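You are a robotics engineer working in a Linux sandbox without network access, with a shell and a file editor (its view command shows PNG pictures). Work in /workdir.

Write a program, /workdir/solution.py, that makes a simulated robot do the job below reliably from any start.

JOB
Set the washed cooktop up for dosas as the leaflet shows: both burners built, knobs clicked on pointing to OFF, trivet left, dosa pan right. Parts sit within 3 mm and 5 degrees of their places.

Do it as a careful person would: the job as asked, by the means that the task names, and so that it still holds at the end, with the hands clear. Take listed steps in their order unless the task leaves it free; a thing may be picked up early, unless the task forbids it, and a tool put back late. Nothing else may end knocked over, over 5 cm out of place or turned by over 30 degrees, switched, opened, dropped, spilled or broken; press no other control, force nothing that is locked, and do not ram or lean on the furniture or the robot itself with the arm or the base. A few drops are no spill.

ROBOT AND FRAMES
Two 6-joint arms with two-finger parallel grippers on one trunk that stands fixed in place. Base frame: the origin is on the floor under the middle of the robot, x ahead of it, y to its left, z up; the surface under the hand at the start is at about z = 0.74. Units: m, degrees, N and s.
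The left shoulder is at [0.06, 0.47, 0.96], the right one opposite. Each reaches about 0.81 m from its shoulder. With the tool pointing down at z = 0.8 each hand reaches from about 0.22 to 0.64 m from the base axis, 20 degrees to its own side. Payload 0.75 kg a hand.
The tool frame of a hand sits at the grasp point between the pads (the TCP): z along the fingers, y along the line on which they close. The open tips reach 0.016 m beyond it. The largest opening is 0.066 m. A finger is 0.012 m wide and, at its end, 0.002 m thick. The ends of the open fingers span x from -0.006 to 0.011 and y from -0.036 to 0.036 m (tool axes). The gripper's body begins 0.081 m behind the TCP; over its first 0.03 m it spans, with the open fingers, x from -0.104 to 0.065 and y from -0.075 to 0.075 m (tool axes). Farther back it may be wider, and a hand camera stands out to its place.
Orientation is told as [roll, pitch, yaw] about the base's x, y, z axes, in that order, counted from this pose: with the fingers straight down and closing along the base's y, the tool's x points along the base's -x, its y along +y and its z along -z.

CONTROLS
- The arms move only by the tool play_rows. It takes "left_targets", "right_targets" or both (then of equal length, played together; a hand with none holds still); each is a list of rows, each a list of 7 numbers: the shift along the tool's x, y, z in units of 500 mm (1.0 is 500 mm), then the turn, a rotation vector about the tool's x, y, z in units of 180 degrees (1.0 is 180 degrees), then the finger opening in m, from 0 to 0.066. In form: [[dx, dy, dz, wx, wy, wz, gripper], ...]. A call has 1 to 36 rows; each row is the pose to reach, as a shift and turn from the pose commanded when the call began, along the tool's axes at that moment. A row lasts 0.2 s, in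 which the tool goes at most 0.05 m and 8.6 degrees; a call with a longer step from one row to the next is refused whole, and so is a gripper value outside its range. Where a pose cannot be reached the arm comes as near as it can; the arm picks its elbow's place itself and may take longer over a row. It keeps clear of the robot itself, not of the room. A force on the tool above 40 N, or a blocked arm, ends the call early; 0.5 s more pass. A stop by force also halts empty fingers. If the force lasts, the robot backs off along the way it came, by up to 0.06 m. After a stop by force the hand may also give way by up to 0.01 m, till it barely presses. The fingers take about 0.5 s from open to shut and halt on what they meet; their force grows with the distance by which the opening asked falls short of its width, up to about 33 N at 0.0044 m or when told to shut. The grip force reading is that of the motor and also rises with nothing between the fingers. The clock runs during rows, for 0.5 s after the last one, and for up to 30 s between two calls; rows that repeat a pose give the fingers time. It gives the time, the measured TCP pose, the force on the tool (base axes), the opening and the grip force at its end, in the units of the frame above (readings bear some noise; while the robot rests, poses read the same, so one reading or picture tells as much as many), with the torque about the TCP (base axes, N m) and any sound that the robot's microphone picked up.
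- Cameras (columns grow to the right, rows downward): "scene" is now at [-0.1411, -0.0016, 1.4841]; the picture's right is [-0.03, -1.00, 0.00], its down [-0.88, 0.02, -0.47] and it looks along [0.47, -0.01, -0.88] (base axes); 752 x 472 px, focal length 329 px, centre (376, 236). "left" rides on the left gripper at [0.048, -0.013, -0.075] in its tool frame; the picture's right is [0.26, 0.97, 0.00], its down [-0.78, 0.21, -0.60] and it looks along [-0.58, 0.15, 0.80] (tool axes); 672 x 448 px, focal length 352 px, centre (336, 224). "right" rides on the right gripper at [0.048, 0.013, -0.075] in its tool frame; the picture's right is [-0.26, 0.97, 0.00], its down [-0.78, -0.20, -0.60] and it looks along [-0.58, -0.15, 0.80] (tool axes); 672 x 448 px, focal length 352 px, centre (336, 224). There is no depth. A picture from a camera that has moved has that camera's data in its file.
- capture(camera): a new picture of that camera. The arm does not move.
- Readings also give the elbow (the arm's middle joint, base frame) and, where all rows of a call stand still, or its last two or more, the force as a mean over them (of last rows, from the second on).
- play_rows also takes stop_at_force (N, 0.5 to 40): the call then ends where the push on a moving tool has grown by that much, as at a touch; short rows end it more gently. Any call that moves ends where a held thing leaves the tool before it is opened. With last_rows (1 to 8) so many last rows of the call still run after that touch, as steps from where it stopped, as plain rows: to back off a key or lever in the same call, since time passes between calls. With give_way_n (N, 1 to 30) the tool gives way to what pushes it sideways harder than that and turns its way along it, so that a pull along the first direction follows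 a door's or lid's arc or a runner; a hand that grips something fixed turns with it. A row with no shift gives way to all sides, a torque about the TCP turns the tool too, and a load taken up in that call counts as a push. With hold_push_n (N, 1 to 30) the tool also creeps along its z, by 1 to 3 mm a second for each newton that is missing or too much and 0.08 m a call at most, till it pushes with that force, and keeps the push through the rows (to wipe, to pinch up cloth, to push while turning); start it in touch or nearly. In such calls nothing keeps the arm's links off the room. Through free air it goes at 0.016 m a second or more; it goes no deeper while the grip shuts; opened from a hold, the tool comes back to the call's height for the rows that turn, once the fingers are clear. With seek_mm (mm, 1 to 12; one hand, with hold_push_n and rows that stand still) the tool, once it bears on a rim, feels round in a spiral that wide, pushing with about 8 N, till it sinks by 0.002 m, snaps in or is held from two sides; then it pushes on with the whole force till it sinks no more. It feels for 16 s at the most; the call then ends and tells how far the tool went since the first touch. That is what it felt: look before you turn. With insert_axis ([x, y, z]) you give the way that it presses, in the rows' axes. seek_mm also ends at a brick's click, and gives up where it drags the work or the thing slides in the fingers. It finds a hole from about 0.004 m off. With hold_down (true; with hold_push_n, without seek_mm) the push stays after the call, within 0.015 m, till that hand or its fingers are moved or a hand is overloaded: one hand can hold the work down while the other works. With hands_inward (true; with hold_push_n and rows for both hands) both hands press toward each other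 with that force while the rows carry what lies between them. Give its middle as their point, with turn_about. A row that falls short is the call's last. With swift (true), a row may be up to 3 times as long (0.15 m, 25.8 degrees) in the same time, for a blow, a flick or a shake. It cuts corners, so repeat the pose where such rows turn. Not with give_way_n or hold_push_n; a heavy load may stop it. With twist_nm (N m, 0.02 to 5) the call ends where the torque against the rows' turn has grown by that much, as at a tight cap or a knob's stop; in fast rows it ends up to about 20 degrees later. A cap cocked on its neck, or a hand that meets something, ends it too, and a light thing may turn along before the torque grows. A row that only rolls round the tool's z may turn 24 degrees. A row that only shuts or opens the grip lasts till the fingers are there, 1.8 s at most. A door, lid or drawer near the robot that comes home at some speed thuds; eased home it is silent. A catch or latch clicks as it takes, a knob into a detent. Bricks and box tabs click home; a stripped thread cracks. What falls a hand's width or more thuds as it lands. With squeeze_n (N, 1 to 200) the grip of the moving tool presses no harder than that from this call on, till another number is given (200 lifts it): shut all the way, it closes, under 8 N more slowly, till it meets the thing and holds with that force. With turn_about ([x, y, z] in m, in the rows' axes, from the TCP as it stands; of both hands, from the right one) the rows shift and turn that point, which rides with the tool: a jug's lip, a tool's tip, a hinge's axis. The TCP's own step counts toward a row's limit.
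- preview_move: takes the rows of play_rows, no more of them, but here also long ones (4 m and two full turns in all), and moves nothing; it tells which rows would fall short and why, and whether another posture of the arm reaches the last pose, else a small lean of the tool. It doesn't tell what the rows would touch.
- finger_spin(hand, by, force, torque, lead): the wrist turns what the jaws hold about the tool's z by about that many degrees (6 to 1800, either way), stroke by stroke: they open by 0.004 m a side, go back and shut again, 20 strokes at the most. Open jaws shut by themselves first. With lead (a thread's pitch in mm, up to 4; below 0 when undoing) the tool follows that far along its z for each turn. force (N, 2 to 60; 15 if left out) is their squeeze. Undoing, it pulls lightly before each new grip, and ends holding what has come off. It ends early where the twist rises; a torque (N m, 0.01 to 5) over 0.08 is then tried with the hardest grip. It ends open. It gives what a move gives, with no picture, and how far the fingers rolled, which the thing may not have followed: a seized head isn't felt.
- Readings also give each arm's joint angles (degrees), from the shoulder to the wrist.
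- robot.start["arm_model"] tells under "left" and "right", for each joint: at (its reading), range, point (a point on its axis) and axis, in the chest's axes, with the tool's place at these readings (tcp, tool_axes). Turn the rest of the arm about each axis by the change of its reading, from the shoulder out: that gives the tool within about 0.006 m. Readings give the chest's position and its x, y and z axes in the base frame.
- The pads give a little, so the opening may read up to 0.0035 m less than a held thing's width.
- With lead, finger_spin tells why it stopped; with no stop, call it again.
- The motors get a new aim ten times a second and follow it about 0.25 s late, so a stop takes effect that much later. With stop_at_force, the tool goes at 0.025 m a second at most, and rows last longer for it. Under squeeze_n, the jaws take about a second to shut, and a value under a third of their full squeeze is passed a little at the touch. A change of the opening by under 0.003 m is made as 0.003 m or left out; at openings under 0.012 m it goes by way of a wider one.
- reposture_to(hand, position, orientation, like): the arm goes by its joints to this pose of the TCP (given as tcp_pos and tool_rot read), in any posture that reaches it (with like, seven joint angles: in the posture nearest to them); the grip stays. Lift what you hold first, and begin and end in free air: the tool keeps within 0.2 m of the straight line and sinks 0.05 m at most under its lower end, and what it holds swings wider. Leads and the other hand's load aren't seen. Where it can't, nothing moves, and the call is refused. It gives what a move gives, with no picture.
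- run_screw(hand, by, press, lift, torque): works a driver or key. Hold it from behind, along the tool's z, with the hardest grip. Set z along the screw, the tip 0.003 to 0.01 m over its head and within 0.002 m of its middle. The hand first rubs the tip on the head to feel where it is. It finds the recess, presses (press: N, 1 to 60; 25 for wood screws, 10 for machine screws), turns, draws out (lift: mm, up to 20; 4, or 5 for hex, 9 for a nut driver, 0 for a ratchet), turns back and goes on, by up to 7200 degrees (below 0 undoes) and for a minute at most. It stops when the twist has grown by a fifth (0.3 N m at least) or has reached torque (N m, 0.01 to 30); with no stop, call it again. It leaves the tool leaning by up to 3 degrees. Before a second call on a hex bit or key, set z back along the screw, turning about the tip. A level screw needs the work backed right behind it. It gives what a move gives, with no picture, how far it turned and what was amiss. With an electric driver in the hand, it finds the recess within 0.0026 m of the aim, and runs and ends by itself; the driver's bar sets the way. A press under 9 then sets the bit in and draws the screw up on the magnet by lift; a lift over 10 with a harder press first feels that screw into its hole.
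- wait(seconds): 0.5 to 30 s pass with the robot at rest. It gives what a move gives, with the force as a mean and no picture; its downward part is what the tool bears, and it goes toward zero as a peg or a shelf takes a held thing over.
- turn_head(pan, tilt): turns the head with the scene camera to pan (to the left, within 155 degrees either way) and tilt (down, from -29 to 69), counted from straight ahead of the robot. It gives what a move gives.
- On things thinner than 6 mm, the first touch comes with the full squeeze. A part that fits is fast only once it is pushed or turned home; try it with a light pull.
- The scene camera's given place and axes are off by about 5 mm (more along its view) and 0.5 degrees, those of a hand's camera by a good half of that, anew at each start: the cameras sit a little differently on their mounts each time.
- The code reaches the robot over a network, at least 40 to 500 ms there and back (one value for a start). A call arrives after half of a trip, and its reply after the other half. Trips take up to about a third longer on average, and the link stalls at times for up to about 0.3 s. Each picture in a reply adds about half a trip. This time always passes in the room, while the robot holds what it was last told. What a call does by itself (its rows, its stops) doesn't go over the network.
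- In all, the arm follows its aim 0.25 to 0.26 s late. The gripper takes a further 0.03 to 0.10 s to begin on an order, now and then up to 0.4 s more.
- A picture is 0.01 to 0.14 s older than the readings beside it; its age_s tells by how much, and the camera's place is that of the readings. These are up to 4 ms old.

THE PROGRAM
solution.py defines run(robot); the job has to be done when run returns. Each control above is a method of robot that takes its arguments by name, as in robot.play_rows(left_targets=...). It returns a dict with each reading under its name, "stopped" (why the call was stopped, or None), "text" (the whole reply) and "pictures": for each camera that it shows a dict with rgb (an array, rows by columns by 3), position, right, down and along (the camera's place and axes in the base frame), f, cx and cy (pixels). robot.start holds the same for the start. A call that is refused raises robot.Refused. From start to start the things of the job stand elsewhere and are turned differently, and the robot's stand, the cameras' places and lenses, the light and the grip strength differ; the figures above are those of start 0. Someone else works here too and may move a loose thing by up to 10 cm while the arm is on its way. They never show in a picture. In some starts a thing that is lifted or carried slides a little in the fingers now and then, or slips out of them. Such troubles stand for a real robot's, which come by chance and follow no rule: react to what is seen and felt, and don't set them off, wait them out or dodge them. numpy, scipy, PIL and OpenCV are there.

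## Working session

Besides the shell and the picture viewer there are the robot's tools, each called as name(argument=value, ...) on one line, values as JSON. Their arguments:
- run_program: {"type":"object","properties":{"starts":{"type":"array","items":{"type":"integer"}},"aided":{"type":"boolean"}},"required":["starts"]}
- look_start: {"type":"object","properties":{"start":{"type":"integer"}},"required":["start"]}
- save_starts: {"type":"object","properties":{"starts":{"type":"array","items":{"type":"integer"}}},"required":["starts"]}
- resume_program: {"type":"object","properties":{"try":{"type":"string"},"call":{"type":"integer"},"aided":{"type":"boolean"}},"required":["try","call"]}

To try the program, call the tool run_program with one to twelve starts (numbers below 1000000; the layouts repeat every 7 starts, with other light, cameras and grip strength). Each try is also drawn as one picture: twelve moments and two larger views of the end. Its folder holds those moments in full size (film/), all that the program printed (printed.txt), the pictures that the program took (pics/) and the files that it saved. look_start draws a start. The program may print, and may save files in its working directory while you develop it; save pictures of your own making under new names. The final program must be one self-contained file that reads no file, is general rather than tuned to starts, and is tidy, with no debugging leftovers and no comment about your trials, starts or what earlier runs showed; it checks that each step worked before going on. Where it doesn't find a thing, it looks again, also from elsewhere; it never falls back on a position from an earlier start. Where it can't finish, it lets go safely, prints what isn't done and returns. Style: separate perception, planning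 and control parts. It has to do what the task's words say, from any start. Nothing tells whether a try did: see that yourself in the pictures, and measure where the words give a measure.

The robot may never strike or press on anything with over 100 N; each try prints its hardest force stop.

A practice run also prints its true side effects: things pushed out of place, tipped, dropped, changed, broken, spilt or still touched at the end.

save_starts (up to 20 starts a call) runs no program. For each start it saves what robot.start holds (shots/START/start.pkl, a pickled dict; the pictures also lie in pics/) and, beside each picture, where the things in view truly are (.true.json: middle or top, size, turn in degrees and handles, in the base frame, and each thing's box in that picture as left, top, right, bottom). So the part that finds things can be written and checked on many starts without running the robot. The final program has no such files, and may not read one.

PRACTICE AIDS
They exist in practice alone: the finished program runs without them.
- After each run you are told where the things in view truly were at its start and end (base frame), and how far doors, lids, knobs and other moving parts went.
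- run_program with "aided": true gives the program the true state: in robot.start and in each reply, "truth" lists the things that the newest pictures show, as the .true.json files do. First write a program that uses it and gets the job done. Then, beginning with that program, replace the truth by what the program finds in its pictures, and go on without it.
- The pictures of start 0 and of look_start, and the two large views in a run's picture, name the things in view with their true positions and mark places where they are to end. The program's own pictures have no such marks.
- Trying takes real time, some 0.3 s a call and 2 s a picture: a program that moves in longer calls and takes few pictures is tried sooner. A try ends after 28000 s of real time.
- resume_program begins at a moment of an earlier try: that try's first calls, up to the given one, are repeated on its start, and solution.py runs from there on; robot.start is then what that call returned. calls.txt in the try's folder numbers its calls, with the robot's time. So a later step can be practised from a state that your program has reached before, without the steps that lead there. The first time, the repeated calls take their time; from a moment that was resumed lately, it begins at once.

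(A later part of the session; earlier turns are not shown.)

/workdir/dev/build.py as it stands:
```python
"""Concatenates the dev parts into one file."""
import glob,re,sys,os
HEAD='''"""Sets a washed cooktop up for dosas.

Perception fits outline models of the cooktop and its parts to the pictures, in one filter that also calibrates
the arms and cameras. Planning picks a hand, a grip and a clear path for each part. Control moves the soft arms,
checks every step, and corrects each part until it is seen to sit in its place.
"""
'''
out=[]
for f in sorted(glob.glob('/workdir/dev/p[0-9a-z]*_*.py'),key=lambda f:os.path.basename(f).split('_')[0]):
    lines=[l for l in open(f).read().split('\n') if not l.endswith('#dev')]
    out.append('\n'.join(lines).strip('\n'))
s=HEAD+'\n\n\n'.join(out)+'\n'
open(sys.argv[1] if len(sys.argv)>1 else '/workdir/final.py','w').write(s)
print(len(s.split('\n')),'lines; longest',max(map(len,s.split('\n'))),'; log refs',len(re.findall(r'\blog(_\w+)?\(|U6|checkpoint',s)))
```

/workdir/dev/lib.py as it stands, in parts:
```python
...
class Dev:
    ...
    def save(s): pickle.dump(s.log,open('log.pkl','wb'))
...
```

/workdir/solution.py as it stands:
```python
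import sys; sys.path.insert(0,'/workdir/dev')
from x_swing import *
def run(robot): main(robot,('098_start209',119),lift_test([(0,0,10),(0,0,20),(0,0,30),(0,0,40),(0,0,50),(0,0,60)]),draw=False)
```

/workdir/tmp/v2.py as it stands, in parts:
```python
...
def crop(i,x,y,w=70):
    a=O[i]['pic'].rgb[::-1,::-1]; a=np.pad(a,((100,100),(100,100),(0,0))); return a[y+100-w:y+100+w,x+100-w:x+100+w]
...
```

```bash
cd /workdir; ls runs/107_start209/pics | head -30; grep -n "class Cup" -A14 dev/p4_shapes.py; python3 - <<'E'
from PIL import Image
import glob
P=sorted(glob.glob('/workdir/runs/107_start209/pics/*scene.png'))
P=[P[i] for i in (-7,-5,-3,-1)]
W=Image.new('RGB',(1200,900))
for i,p in enumerate(P):
    W.paste(Image.open(p).crop((290,110,410,200)).resize((600,450),Image.LANCZOS),(600*(i%2),450*(i//2)))
W.save('/workdir/tmp/a.png')
E
```

```text
546_left.json
546_left.png
549_scene.json
549_scene.png
551_scene.json
551_scene.png
553_scene.json
553_scene.png
555_scene.json
555_scene.png
557_scene.json
557_scene.png
559_scene.json
559_scene.png
561_scene.json
561_scene.png
94:class Cup(Part):
95-    name = "burner cup"
96-    BODY = Lathe([(0, 0), (15, 0), (15, 30.2), (28.7, 45.1), (28.7, 64.7), (10.9, 64.7), (10.9, 69.8), (9.5, 72.2),
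97-                  (0, 72.2)], rims=(1, 3, 4, 5, 6))
98-    BORE = circle(0.0078, 0.0722, 1)
99-    hulls = [drum((15, 0), (15, 30)), drum((15, 30), (29, 45), (29, 65)), drum((11, 65), (11, 72.5))]
100-
101-    @property
102-    def guises(self):
103-        return [Cup(), ToppledCup()]
104-
105-    def outline(self, eye):
106-        body = self.BODY.outline(eye, 0)
107-        return Outline.join([body, self.BORE]) if eye[2] > self.BORE.points[0, 2] else body
108-
```

View /workdir/tmp/a.png

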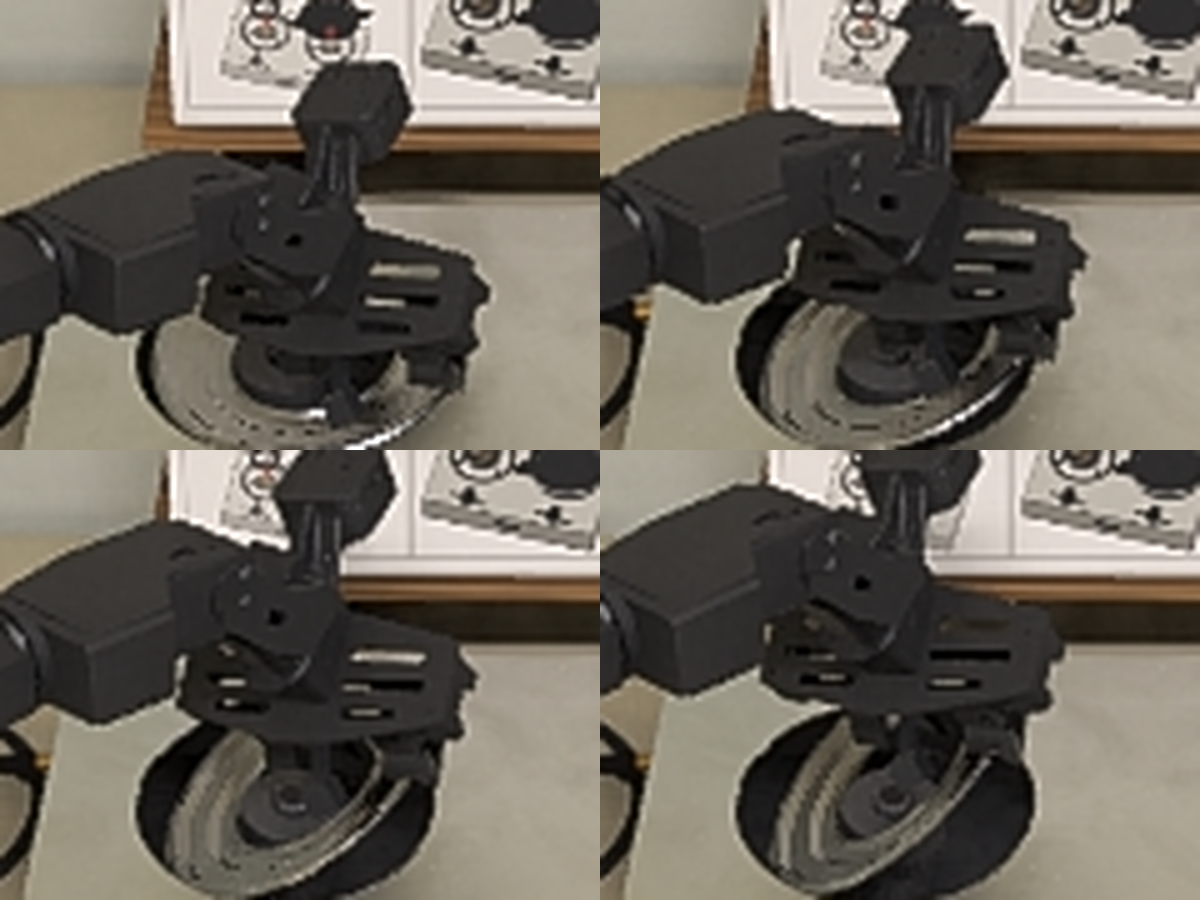

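```bash
cd /workdir; python3 dev/build.py /workdir/solution.py; cp solution.py versions/v6.py
```

```text
2955 lines; longest 120 ; log refs 0
```

run_program(starts=[212,213,214,215,216,217,218,219,220,221,222,223])

```text
start 212: the program ran to its end; ended at 1190 s after 422 calls; force stops 0; side effects: none; picture: runs/108_start212/film.png
truly, at the start (base frame, m): burner cup middle [0.385, 0.119, 0.776], turned -100.0 degrees; washed drip tray middle [0.328, 0.26, 0.747], turned -88.0 degrees; brass burner crown middle [0.384, -0.092, 0.748], turned -91.0 degrees; washed pan support middle [0.646, 0.378, 0.755], turned -80.0 degrees; burner cup middle [0.39, 0.034, 0.776], turned -87.0 degrees; washed drip tray middle [0.327, -0.429, 0.747], turned -85.0 degrees; brass burner crown middle [0.261, -0.017, 0.748], turned -84.0 degrees; washed pan support middle [0.396, 0.511, 0.755], turned -36.0 degrees; washed trivet middle [0.314, -0.242, 0.745], turned -110.0 degrees; washed dosa pan middle [0.644, -0.43, 0.753], turned -12.0 degrees; cooktop knob middle [0.3, 0.107, 0.756], turned -21.0 degrees; cooktop knob middle [0.289, -0.121, 0.756], turned -160.0 degrees
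truly, at the end (base frame, m): burner cup middle [0.635, 0.135, 0.8], turned -130.0 degrees; washed drip tray middle [0.634, 0.135, 0.83], turned 59.0 degrees; washed pan support middle [0.636, -0.134, 0.85], turned -135.0 degrees; washed drip tray middle [0.635, -0.135, 0.83], turned -33.0 degrees; brass burner crown middle [0.636, 0.135, 0.838], turned 24.0 degrees; washed pan support middle [0.635, 0.134, 0.85], turned 135.0 degrees; washed trivet middle [0.635, 0.135, 0.866], turned -90.0 degrees; washed dosa pan middle [0.635, -0.135, 0.879], turned -65.0 degrees; cooktop knob middle [0.469, 0.135, 0.853], turned -90.0 degrees; cooktop knob middle [0.469, -0.135, 0.853], turned -92.0 degrees
The cooktop is set up for dosas.

start 213: the program ran to its end; ended at 1262 s after 472 calls; force stops 0; side effects: none; picture: runs/108_start213/film.png
truly, at the start (base frame, m): burner cup middle [0.32, 0.06, 0.776], turned -89.0 degrees; washed drip tray middle [0.28, 0.222, 0.747], turned -91.0 degrees; brass burner crown middle [0.354, -0.118, 0.748], turned -124.0 degrees; washed pan support middle [0.704, 0.391, 0.755], turned -58.0 degrees; burner cup middle [0.351, -0.016, 0.777], turned -91.0 degrees; washed drip tray middle [0.287, -0.525, 0.747], turned -97.0 degrees; brass burner crown middle [0.229, -0.074, 0.748], turned -80.0 degrees; washed pan support middle [0.37, 0.474, 0.755], turned -35.0 degrees; washed trivet middle [0.28, -0.293, 0.745], turned -90.0 degrees; washed dosa pan middle [0.615, -0.484, 0.753], turned -16.0 degrees; cooktop knob middle [0.237, 0.041, 0.756], turned -27.0 degrees; cooktop knob middle [0.232, -0.176, 0.756], turned -172.0 degrees
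truly, at the end (base frame, m): burner cup middle [0.585, 0.085, 0.8], turned -109.0 degrees; washed drip tray middle [0.584, 0.086, 0.83], turned -82.0 degrees; washed pan support middle [0.584, -0.184, 0.85], turned -135.0 degrees; washed drip tray middle [0.585, -0.186, 0.83], turned 75.0 degrees; brass burner crown middle [0.586, 0.085, 0.838], turned 36.0 degrees; washed pan support middle [0.585, 0.084, 0.85], turned 135.0 degrees; washed trivet middle [0.586, 0.085, 0.866], turned -90.0 degrees; washed dosa pan middle [0.585, -0.185, 0.879], turned -65.0 degrees; cooktop knob middle [0.419, 0.085, 0.853], turned -90.0 degrees; cooktop knob middle [0.419, -0.185, 0.853], turned -89.0 degrees
The cooktop is set up for dosas.

start 214: the program ran to its end; ended at 1399 s after 536 calls; force stops 0; side effects: none; picture: runs/108_start214/film.png
truly, at the start (base frame, m): burner cup middle [0.372, 0.129, 0.776], turned -101.0 degrees; washed drip tray middle [0.322, 0.268, 0.747], turned -90.0 degrees; brass burner crown middle [0.375, -0.067, 0.748], turned -125.0 degrees; washed pan support middle [0.702, 0.396, 0.755], turned -62.0 degrees; burner cup middle [0.375, 0.034, 0.776], turned -85.0 degrees; washed drip tray middle [0.336, -0.459, 0.747], turned -90.0 degrees; brass burner crown middle [0.288, -0.023, 0.748], turned -95.0 degrees; washed pan support middle [0.4, 0.527, 0.755], turned -42.0 degrees; washed trivet middle [0.293, -0.246, 0.745], turned -95.0 degrees; washed dosa pan middle [0.648, -0.463, 0.753], turned 7.0 degrees; cooktop knob middle [0.291, 0.063, 0.756], turned -36.0 degrees; cooktop knob middle [0.272, -0.107, 0.756], turned -175.0 degrees
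truly, at the end (base frame, m): burner cup middle [0.635, 0.135, 0.8], turned -131.0 degrees; washed drip tray middle [0.635, 0.134, 0.83], turned 60.0 degrees; washed pan support middle [0.635, -0.135, 0.85], turned -135.0 degrees; washed drip tray middle [0.634, -0.135, 0.83], turned -19.0 degrees; brass burner crown middle [0.635, 0.134, 0.838], turned -45.0 degrees; washed pan support middle [0.635, 0.135, 0.85], turned 135.0 degrees; washed trivet middle [0.636, 0.136, 0.866], turned -90.0 degrees; washed dosa pan middle [0.633, -0.136, 0.879], turned -64.0 degrees; cooktop knob middle [0.469, 0.135, 0.853], turned -90.0 degrees; cooktop knob middle [0.469, -0.135, 0.853], turned -91.0 degrees
The cooktop is set up for dosas.

start 215: the program ran to its end; ended at 1203 s after 473 calls; force stops 1, the hardest at 40 N; side effects: none; picture: runs/108_start215/film.png
truly, at the start (base frame, m): burner cup middle [0.348, 0.085, 0.776], turned -108.0 degrees; washed drip tray middle [0.288, 0.23, 0.747], turned -90.0 degrees; brass burner crown middle [0.341, -0.128, 0.748], turned -126.0 degrees; washed pan support middle [0.613, 0.321, 0.755], turned -93.0 degrees; burner cup middle [0.327, -0.003, 0.776], turned -108.0 degrees; washed drip tray middle [0.299, -0.509, 0.747], turned -105.0 degrees; brass burner crown middle [0.226, -0.068, 0.748], turned -88.0 degrees; washed pan support middle [0.345, 0.455, 0.755], turned -40.0 degrees; washed trivet middle [0.281, -0.291, 0.745], turned -87.0 degrees; washed dosa pan middle [0.624, -0.47, 0.753], turned -6.0 degrees; cooktop knob middle [0.219, 0.051, 0.756], turned -21.0 degrees; cooktop knob middle [0.247, -0.145, 0.756], turned 176.0 degrees
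truly, at the end (base frame, m): burner cup middle [0.585, 0.085, 0.8], turned -147.0 degrees; washed drip tray middle [0.584, 0.085, 0.83], turned -60.0 degrees; washed pan support middle [0.585, -0.186, 0.85], turned -135.0 degrees; washed drip tray middle [0.584, -0.186, 0.83], turned -77.0 degrees; brass burner crown middle [0.585, 0.085, 0.838], turned 33.0 degrees; washed pan support middle [0.584, 0.084, 0.85], turned 135.0 degrees; washed trivet middle [0.585, 0.084, 0.866], turned -90.0 degrees; washed dosa pan middle [0.586, -0.187, 0.879], turned -66.0 degrees; cooktop knob middle [0.419, 0.085, 0.853], turned -89.0 degrees; cooktop knob middle [0.419, -0.185, 0.853], turned -91.0 degrees
The cooktop is set up for dosas.

start 216: the program ran to its end; ended at 1213 s after 445 calls; force stops 0; side effects: none; picture: runs/108_start216/film.png
truly, at the start (base frame, m): burner cup middle [0.317, 0.074, 0.776], turned -100.0 degrees; washed drip tray middle [0.285, 0.223, 0.747], turned -89.0 degrees; brass burner crown middle [0.335, -0.155, 0.748], turned -97.0 degrees; washed pan support middle [0.674, 0.35, 0.755], turned -76.0 degrees; burner cup middle [0.337, -0.024, 0.776], turned -91.0 degrees; washed drip tray middle [0.31, -0.475, 0.747], turned -91.0 degrees; brass burner crown middle [0.25, -0.068, 0.748], turned -85.0 degrees; washed pan support middle [0.378, 0.457, 0.755], turned -51.0 degrees; washed trivet middle [0.244, -0.286, 0.745], turned -89.0 degrees; washed dosa pan middle [0.652, -0.515, 0.753], turned 23.0 degrees; cooktop knob middle [0.232, 0.055, 0.756], turned -71.0 degrees; cooktop knob middle [0.241, -0.171, 0.756], turned -179.0 degrees
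truly, at the end (base frame, m): burner cup middle [0.585, 0.084, 0.8], turned -140.0 degrees; washed drip tray middle [0.585, 0.085, 0.83], turned -70.0 degrees; washed pan support middle [0.584, -0.186, 0.85], turned -135.0 degrees; washed drip tray middle [0.584, -0.186, 0.83], turned 78.0 degrees; brass burner crown middle [0.585, 0.084, 0.838], turned 35.0 degrees; washed pan support middle [0.585, 0.083, 0.85], turned 135.0 degrees; washed trivet middle [0.586, 0.086, 0.866], turned -89.0 degrees; washed dosa pan middle [0.585, -0.184, 0.879], turned -65.0 degrees; cooktop knob middle [0.419, 0.085, 0.853], turned -90.0 degrees; cooktop knob middle [0.419, -0.185, 0.853], turned -91.0 degrees
The cooktop is set up for dosas.

start 217: the program ran to its end; ended at 1259 s after 457 calls; force stops 0; side effects: none; picture: runs/108_start217/film.png
truly, at the start (base frame, m): burner cup middle [0.351, 0.064, 0.777], turned -77.0 degrees; washed drip tray middle [0.29, 0.223, 0.747], turned -92.0 degrees; brass burner crown middle [0.352, -0.12, 0.748], turned -120.0 degrees; washed pan support middle [0.586, 0.337, 0.755], turned -59.0 degrees; burner cup middle [0.34, -0.023, 0.776], turned -108.0 degrees; washed drip tray middle [0.32, -0.55, 0.747], turned -99.0 degrees; brass burner crown middle [0.257, -0.074, 0.748], turned -92.0 degrees; washed pan support middle [0.412, 0.473, 0.755], turned -39.0 degrees; washed trivet middle [0.291, -0.299, 0.745], turned -61.0 degrees; washed dosa pan middle [0.672, -0.513, 0.753], turned 2.0 degrees; cooktop knob middle [0.249, 0.061, 0.756], turned -29.0 degrees; cooktop knob middle [0.233, -0.158, 0.756], turned -165.0 degrees
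truly, at the end (base frame, m): burner cup middle [0.585, 0.085, 0.8], turned -118.0 degrees; washed drip tray middle [0.587, 0.085, 0.83], turned -72.0 degrees; washed pan support middle [0.584, -0.186, 0.85], turned -45.0 degrees; washed drip tray middle [0.585, -0.186, 0.83], turned -29.0 degrees; brass burner crown middle [0.584, 0.085, 0.838], turned -25.0 degrees; washed pan support middle [0.586, 0.085, 0.85], turned 135.0 degrees; washed trivet middle [0.585, 0.086, 0.866], turned -90.0 degrees; washed dosa pan middle [0.585, -0.184, 0.879], turned -66.0 degrees; cooktop knob middle [0.419, 0.085, 0.853], turned -90.0 degrees; cooktop knob middle [0.419, -0.185, 0.853], turned -90.0 degrees
The cooktop is set up for dosas.

start 218: the program ran to its end; ended at 1189 s after 466 calls; force stops 0; side effects: none; picture: runs/108_start218/film.png
truly, at the start (base frame, m): burner cup middle [0.344, 0.085, 0.776], turned -83.0 degrees; washed drip tray middle [0.288, 0.223, 0.747], turned -90.0 degrees; brass burner crown middle [0.353, -0.101, 0.748], turned -107.0 degrees; washed pan support middle [0.608, 0.325, 0.755], turned -50.0 degrees; burner cup middle [0.347, -0.003, 0.776], turned -85.0 degrees; washed drip tray middle [0.308, -0.495, 0.747], turned -98.0 degrees; brass burner crown middle [0.241, -0.068, 0.748], turned -107.0 degrees; washed pan support middle [0.329, 0.466, 0.755], turned -42.0 degrees; washed trivet middle [0.339, -0.311, 0.745], turned -91.0 degrees; washed dosa pan middle [0.62, -0.458, 0.753], turned -3.0 degrees; cooktop knob middle [0.235, 0.076, 0.756], turned -50.0 degrees; cooktop knob middle [0.351, -0.191, 0.756], turned -138.0 degrees
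truly, at the end (base frame, m): burner cup middle [0.585, 0.085, 0.8], turned -114.0 degrees; washed drip tray middle [0.585, 0.085, 0.83], turned -62.0 degrees; washed pan support middle [0.585, -0.186, 0.85], turned -45.0 degrees; washed drip tray middle [0.585, -0.185, 0.83], turned -174.0 degrees; brass burner crown middle [0.586, 0.084, 0.838], turned 11.0 degrees; washed pan support middle [0.585, 0.084, 0.85], turned 135.0 degrees; washed trivet middle [0.585, 0.086, 0.866], turned -91.0 degrees; washed dosa pan middle [0.586, -0.184, 0.879], turned -65.0 degrees; cooktop knob middle [0.419, 0.085, 0.853], turned -89.0 degrees; cooktop knob middle [0.419, -0.185, 0.853], turned -90.0 degrees
The cooktop is set up for dosas.

start 219: the program ran to its end; ended at 1126 s after 435 calls; force stops 0; side effects: none; picture: runs/108_start219/film.png
truly, at the start (base frame, m): burner cup middle [0.385, 0.119, 0.776], turned -100.0 degrees; washed drip tray middle [0.328, 0.26, 0.747], turned -88.0 degrees; brass burner crown middle [0.384, -0.092, 0.748], turned -91.0 degrees; washed pan support middle [0.646, 0.378, 0.755], turned -80.0 degrees; burner cup middle [0.39, 0.034, 0.776], turned -87.0 degrees; washed drip tray middle [0.327, -0.429, 0.747], turned -85.0 degrees; brass burner crown middle [0.261, -0.017, 0.748], turned -84.0 degrees; washed pan support middle [0.396, 0.511, 0.755], turned -36.0 degrees; washed trivet middle [0.314, -0.242, 0.745], turned -110.0 degrees; washed dosa pan middle [0.644, -0.43, 0.753], turned -12.0 degrees; cooktop knob middle [0.3, 0.107, 0.756], turned -21.0 degrees; cooktop knob middle [0.289, -0.121, 0.756], turned -160.0 degrees
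truly, at the end (base frame, m): burner cup middle [0.635, 0.135, 0.8], turned -110.0 degrees; washed drip tray middle [0.634, 0.135, 0.83], turned 59.0 degrees; washed pan support middle [0.635, -0.134, 0.85], turned -136.0 degrees; washed drip tray middle [0.635, -0.135, 0.83], turned -35.0 degrees; brass burner crown middle [0.635, 0.134, 0.838], turned 54.0 degrees; washed pan support middle [0.635, 0.133, 0.85], turned 135.0 degrees; washed trivet middle [0.637, 0.135, 0.866], turned -90.0 degrees; washed dosa pan middle [0.634, -0.135, 0.879], turned -65.0 degrees; cooktop knob middle [0.469, 0.135, 0.853], turned -89.0 degrees; cooktop knob middle [0.469, -0.135, 0.853], turned -92.0 degrees
The cooktop is set up for dosas.

start 220: the program ran to its end; ended at 1107 s after 437 calls; force stops 0; side effects: none; picture: runs/108_start220/film.png
truly, at the start (base frame, m): burner cup middle [0.321, 0.06, 0.776], turned -89.0 degrees; washed drip tray middle [0.28, 0.222, 0.747], turned -91.0 degrees; brass burner crown middle [0.354, -0.118, 0.748], turned -124.0 degrees; washed pan support middle [0.704, 0.391, 0.755], turned -58.0 degrees; burner cup middle [0.351, -0.016, 0.777], turned -91.0 degrees; washed drip tray middle [0.287, -0.525, 0.747], turned -97.0 degrees; brass burner crown middle [0.229, -0.074, 0.748], turned -80.0 degrees; washed pan support middle [0.37, 0.474, 0.755], turned -35.0 degrees; washed trivet middle [0.28, -0.293, 0.745], turned -90.0 degrees; washed dosa pan middle [0.615, -0.484, 0.753], turned -17.0 degrees; cooktop knob middle [0.237, 0.041, 0.756], turned -27.0 degrees; cooktop knob middle [0.232, -0.176, 0.756], turned -172.0 degrees
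truly, at the end (base frame, m): burner cup middle [0.585, 0.085, 0.8], turned -109.0 degrees; washed drip tray middle [0.585, 0.086, 0.83], turned -57.0 degrees; washed pan support middle [0.585, 0.084, 0.85], turned -45.0 degrees; washed drip tray middle [0.585, -0.185, 0.83], turned -66.0 degrees; brass burner crown middle [0.584, 0.085, 0.838], turned 40.0 degrees; washed pan support middle [0.584, -0.186, 0.85], turned 45.0 degrees; washed trivet middle [0.586, 0.085, 0.866], turned -90.0 degrees; washed dosa pan middle [0.584, -0.185, 0.879], turned -65.0 degrees; cooktop knob middle [0.419, 0.085, 0.853], turned -90.0 degrees; cooktop knob middle [0.419, -0.185, 0.853], turned -89.0 degrees
The cooktop is set up for dosas.

start 221: the program ran to its end; ended at 1134 s after 404 calls; force stops 0; side effects: none; picture: runs/108_start221/film.png
truly, at the start (base frame, m): burner cup middle [0.372, 0.129, 0.776], turned -101.0 degrees; washed drip tray middle [0.322, 0.268, 0.747], turned -90.0 degrees; brass burner crown middle [0.375, -0.067, 0.748], turned -125.0 degrees; washed pan support middle [0.702, 0.396, 0.755], turned -62.0 degrees; burner cup middle [0.375, 0.034, 0.776], turned -85.0 degrees; washed drip tray middle [0.336, -0.459, 0.747], turned -90.0 degrees; brass burner crown middle [0.288, -0.023, 0.748], turned -95.0 degrees; washed pan support middle [0.4, 0.527, 0.755], turned -42.0 degrees; washed trivet middle [0.293, -0.246, 0.745], turned -95.0 degrees; washed dosa pan middle [0.648, -0.463, 0.753], turned 7.0 degrees; cooktop knob middle [0.291, 0.063, 0.756], turned -36.0 degrees; cooktop knob middle [0.272, -0.107, 0.756], turned -175.0 degrees
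truly, at the end (base frame, m): burner cup middle [0.635, 0.135, 0.8], turned -131.0 degrees; washed drip tray middle [0.634, 0.133, 0.83], turned 59.0 degrees; washed pan support middle [0.635, -0.135, 0.85], turned -135.0 degrees; washed drip tray middle [0.634, -0.136, 0.83], turned -17.0 degrees; brass burner crown middle [0.635, 0.134, 0.838], turned -45.0 degrees; washed pan support middle [0.635, 0.134, 0.85], turned 135.0 degrees; washed trivet middle [0.636, 0.135, 0.866], turned -89.0 degrees; washed dosa pan middle [0.634, -0.136, 0.879], turned -65.0 degrees; cooktop knob middle [0.469, 0.135, 0.853], turned -89.0 degrees; cooktop knob middle [0.469, -0.135, 0.853], turned -91.0 degrees
The cooktop is set up for dosas.

start 222: the program ran to its end; ended at 1254 s after 464 calls; force stops 0; side effects: none; picture: runs/108_start222/film.png
truly, at the start (base frame, m): burner cup middle [0.348, 0.085, 0.776], turned -108.0 degrees; washed drip tray middle [0.288, 0.23, 0.747], turned -90.0 degrees; brass burner crown middle [0.341, -0.128, 0.748], turned -126.0 degrees; washed pan support middle [0.613, 0.321, 0.755], turned -93.0 degrees; burner cup middle [0.327, -0.003, 0.776], turned -108.0 degrees; washed drip tray middle [0.299, -0.509, 0.747], turned -105.0 degrees; brass burner crown middle [0.226, -0.068, 0.748], turned -88.0 degrees; washed pan support middle [0.345, 0.455, 0.755], turned -40.0 degrees; washed trivet middle [0.281, -0.291, 0.745], turned -87.0 degrees; washed dosa pan middle [0.624, -0.47, 0.753], turned -6.0 degrees; cooktop knob middle [0.219, 0.051, 0.756], turned -21.0 degrees; cooktop knob middle [0.247, -0.145, 0.756], turned 176.0 degrees
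truly, at the end (base frame, m): burner cup middle [0.585, 0.085, 0.8], turned -147.0 degrees; washed drip tray middle [0.585, 0.086, 0.83], turned -58.0 degrees; washed pan support middle [0.585, -0.185, 0.85], turned -135.0 degrees; washed drip tray middle [0.585, -0.186, 0.83], turned 64.0 degrees; brass burner crown middle [0.585, 0.085, 0.838], turned 34.0 degrees; washed pan support middle [0.586, 0.085, 0.85], turned 45.0 degrees; washed trivet middle [0.586, 0.085, 0.866], turned -90.0 degrees; washed dosa pan middle [0.584, -0.185, 0.879], turned -65.0 degrees; cooktop knob middle [0.419, 0.085, 0.853], turned -89.0 degrees; cooktop knob middle [0.419, -0.185, 0.853], turned -92.0 degrees
The cooktop is set up for dosas.

start 223: the program ran to its end; ended at 1204 s after 465 calls; force stops 0; side effects: none; picture: runs/108_start223/film.png
truly, at the start (base frame, m): burner cup middle [0.317, 0.074, 0.776], turned -100.0 degrees; washed drip tray middle [0.285, 0.223, 0.747], turned -89.0 degrees; brass burner crown middle [0.335, -0.155, 0.748], turned -97.0 degrees; washed pan support middle [0.674, 0.35, 0.755], turned -76.0 degrees; burner cup middle [0.337, -0.024, 0.776], turned -91.0 degrees; washed drip tray middle [0.31, -0.475, 0.747], turned -91.0 degrees; brass burner crown middle [0.25, -0.068, 0.748], turned -85.0 degrees; washed pan support middle [0.378, 0.457, 0.755], turned -51.0 degrees; washed trivet middle [0.244, -0.286, 0.745], turned -89.0 degrees; washed dosa pan middle [0.652, -0.515, 0.753], turned 23.0 degrees; cooktop knob middle [0.232, 0.055, 0.756], turned -71.0 degrees; cooktop knob middle [0.241, -0.171, 0.756], turned -179.0 degrees
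truly, at the end (base frame, m): burner cup middle [0.586, 0.085, 0.8], turned -140.0 degrees; washed drip tray middle [0.585, 0.086, 0.83], turned -71.0 degrees; washed pan support middle [0.586, -0.186, 0.85], turned -135.0 degrees; washed drip tray middle [0.586, -0.186, 0.83], turned 77.0 degrees; brass burner crown middle [0.586, 0.084, 0.838], turned 4.0 degrees; washed pan support middle [0.586, 0.084, 0.85], turned 136.0 degrees; washed trivet middle [0.586, 0.084, 0.866], turned -90.0 degrees; washed dosa pan middle [0.585, -0.185, 0.879], turned -65.0 degrees; cooktop knob middle [0.419, 0.085, 0.853], turned -90.0 degrees; cooktop knob middle [0.419, -0.185, 0.853], turned -90.0 degrees
The cooktop is set up for dosas.
```

View /workdir/runs/108_start215/film.png

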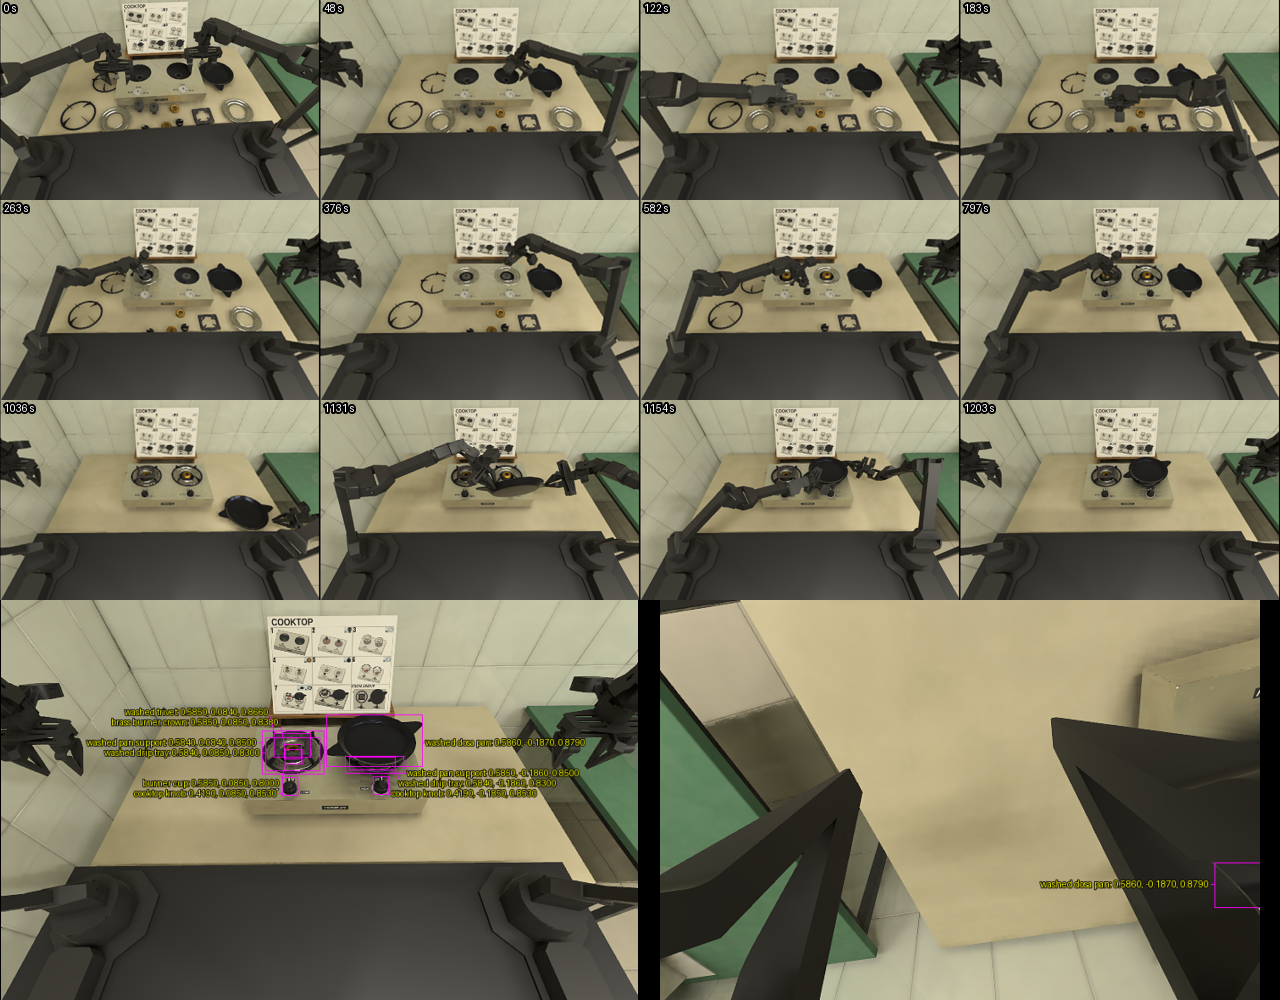

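```bash
cd /workdir; ls runs/108_start215; grep -n -i "stop" runs/108_start215/calls.txt | head; cat dev/pa_looks.py
```

```text
calls.txt
film
film.png
pics
printed.txt
solution.py
from p9_arm import *  #dev

# ======================================================================================
# Control 2: looking.
# ======================================================================================


class Crew:
    """Both arms and the cameras, working on one picture of the world."""
    HEAD_TILT = 52
    # Poses over the cooktop for calibrating a hand: x, y toward its own side, z, tilt, spin.
    CALIBRATION = ((-0.13, 0.165, 0.10, 5, -100), (-0.13, 0.165, 0.10, 5, -15), (-0.15, 0.0, 0.12, 25, 0),
                   (-0.13, 0.165, 0.10, 5, 75), (-0.12, 0.02, 0.13, 32, 155), (-0.02, 0.135, 0.13, 35, 155))
    SURVEY = ((0.3, 0), (0.3, -0.24), (0.3, 0.24), (0.32, -0.48), (0.32, 0.48), (0.63, 0.42), (0.63, -0.42),
              (0.25, 0.1), (0.25, -0.1), (0.55, 0.1), (0.55, -0.2), (0.45, -0.62), (0.45, 0.6))

    def __init__(self, robot, shapes):
        self.link = Link(robot)
        self.world = World(robot.start, shapes)
        self.arms = [Arm(self.link, hand) for hand in self.world.hands.values()]
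        self.seated, self.clicked, self.last_seen = set(), set(), {}

    def arm_of(self, hand):
        return next(arm for arm in self.arms if arm.hand is hand)

    def rest_pose(self, arm):
        return pose((0.28, 0.52 * arm.hand.side, 1.08), tool_facing(0, 0, 0))

    def travel(self, arm, target, carried=None, without=(), pace=FAST):
        for other in self.arms:
            if other is not arm:
                self.park(other)
        self.take_route(arm, target, carried, without, pace)

    def take_route(self, arm, target, carried=None, without=(), pace=FAST):
        legs = route(arm.hand, Relief(self.world, without), arm.tool, target, carried)
        if legs is None:
            raise Setback("there is no clear way")
        arm.follow(legs, pace)

    def park(self, arm):
        if norm(arm.tool[:3, 3] - self.rest_pose(arm)[:3, 3]) > 0.06:
            self.take_route(arm, self.rest_pose(arm))

    def snap(self, arm):
        return self.world.view(self.link.capture(arm.name), arm.hand, arm.gap)

    def glance(self):
        """A view from the head, with the cooktop taken in."""
        view = self.world.view(self.link.capture("scene"), self.world.head)
        self.world.observe(view, self.world.cooktop)
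        return view

    def overview(self):
        for arm in self.arms:
            self.park(arm)
        return self.world.view(self.link.capture("scene"), self.world.head)

    def find_cooktop(self):
        for arm in self.arms:
            arm.reposture(self.rest_pose(arm))
        for tilt in (self.HEAD_TILT, self.HEAD_TILT - 8, self.HEAD_TILT + 8):
            self.link.call("turn_head", pan=0, tilt=tilt)
            view = self.world.view(self.link.capture("scene"), self.world.head)
            self.world.put(self.world.cooktop, flat_pose(0.61, -0.03, 0.835), spread((40, 40, 3), (0.05, 0.05, 3)))
            if self.world.observe(view, self.world.cooktop):
                return view
        raise Setback("the cooktop is not in sight")

    def calibrate(self, arm):
        """Finds the camera's seat and the joints' offsets from several looks at the cooktop."""
        hand, pictures = arm.hand, []
        for x, y, z, tilt, spin in self.CALIBRATION:
            point = apply(self.world.cooktop.pose, (x, y * hand.side, z))
            tool = pose(point, tool_facing(heading_to(hand, point), tilt, spin * hand.side))
            if joint_margin(hand.joints_for(tool)) > 0:
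                self.travel(arm, tool)
                pictures.append(self.link.capture(arm.name))
        if len(pictures) < 3 or not hand.find_mount(pictures, arm.gap):
            raise Setback("a hand camera can't be calibrated")
        world = self.world
        pictures.sort(key=lambda picture: -world.match(world.view(picture, hand, arm.gap), world.cooktop))
        fits = [world.observe(world.view(picture, hand, arm.gap), world.cooktop, 1.3) for picture in pictures]
        log("calibrated", arm.name, hand.errors[:8], self.world.cooktop.pose[:3, 3] / MM)  #dev
        if sum(fit is not None for fit in fits) < 3:
            raise Setback("an arm can't be calibrated")

    def get_bearings(self, arm):
        """A new view, with the cooktop and the burners' cups taken in."""
        view = self.snap(arm)
        self.world.observe(view, self.world.cooktop)
        for part in self.seated:
            if type(part.shape) in (Cup, Crown) and self.world.share_in_sight(view, part) > 0.5:
                self.world.observe(view, part)
        return view

    def inspect(self, point, distance=0.32, elevation=80, heading=None):
        """A view of a point through the hand camera that gets there best."""
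        relief = Relief(self.world)
        arms = sorted(self.arms, key=lambda arm: norm(arm.hand.linkage.shoulder - point))
        for arm, farther in product(arms, (0, 0.05, 0.1)):
            for tool in viewpoints(arm.hand, relief, point, distance + farther, elevation, heading)[:3]:
                if route(arm.hand, relief, arm.tool, tool) is not None:
                    arm.opening = OPEN
                    self.travel(arm, tool)
                    return self.get_bearings(arm)
        raise Setback("a place can't be looked at")

    def spot(self, view, part):
        """Finds a part where it is expected, or close by."""
        if self.world.observe(view, part):
            return True
        wider = slack(part.pose, (6, 2, 5), (1.5, 7, 1.5)) if part.holder else leeway(part.shape, (9, 9, 1), 1, 7)
        self.world.loosen(part, wider)
        if self.world.observe(view, part, strictness=1.1):
            log("WIDER", part.shape.name, 0); log_truth(self, part, "wider")  #dev
            return True
        self.world.loosen(part, -wider)
        return False

    def verify(self, part):
        """Looks down on a part that has been let go. If it isn't there, it may have come to rest askew."""
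        top = apply(part.pose, part.shape.height * UP)
        views = []
        for distance, elevation in ((0.14 + part.shape.radius, 90), (0.3, 70)):
            views.append(self.inspect(top, distance, elevation))
            if self.world.observe(views[-1], part):
                return views[-1]
        self.world.loosen(part, leeway(part.shape, (10, 10, 0), 1, 10) + part.shape.askew)
        if not all([self.world.observe(view, part) for view in views]):
            self.miss(part, fallen=True)
            raise Setback(f"the {part.shape.name} is not where it was put")
        return views[0]

    def review(self, view):
        """Follows the loose parts that lie in plain sight; those that aren't there count as missing."""
        for part in self.world.parts:
            if part.pose is not None and part.holder is None and part not in self.seated:
                if self.world.share_in_sight(view, part) > 0.7 and not self.spot(view, part):
                    self.miss(part)

    def miss(self, part, fallen=False):
        log("MISSING", part.shape.name, part.pose[:3, 3] / MM)  #dev
        self.last_seen[part], part.pose, part.holder = part.pose[:3, 3], None, None
        part.fallen |= fallen

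    def survey(self, parts):
        """Looks for those of the parts that are missing: where they were last seen, from the head, and then
        all over the table."""
        world = self.world

        def missing():
            return [part for part in parts if part.pose is None]

        for part, heading in product(missing(), (None, 90, -90)):
            if part.pose is None and part in self.last_seen:
                point = np.r_[self.last_seen[part][:2], floors(world, self.last_seen[part][None])]
                with suppress(Setback):
                    discover(world, self.inspect(point, elevation=65 if heading else 80, heading=heading), point)
        if missing():
            discover(world, self.overview())
        for x, y in self.SURVEY:
            if missing():
                with suppress(Setback):
                    view = self.inspect(np.array([x, y, world.table_height]))
                    self.review(view)
                    discover(world, view)
        for part in missing():
            part.fallen = True
```

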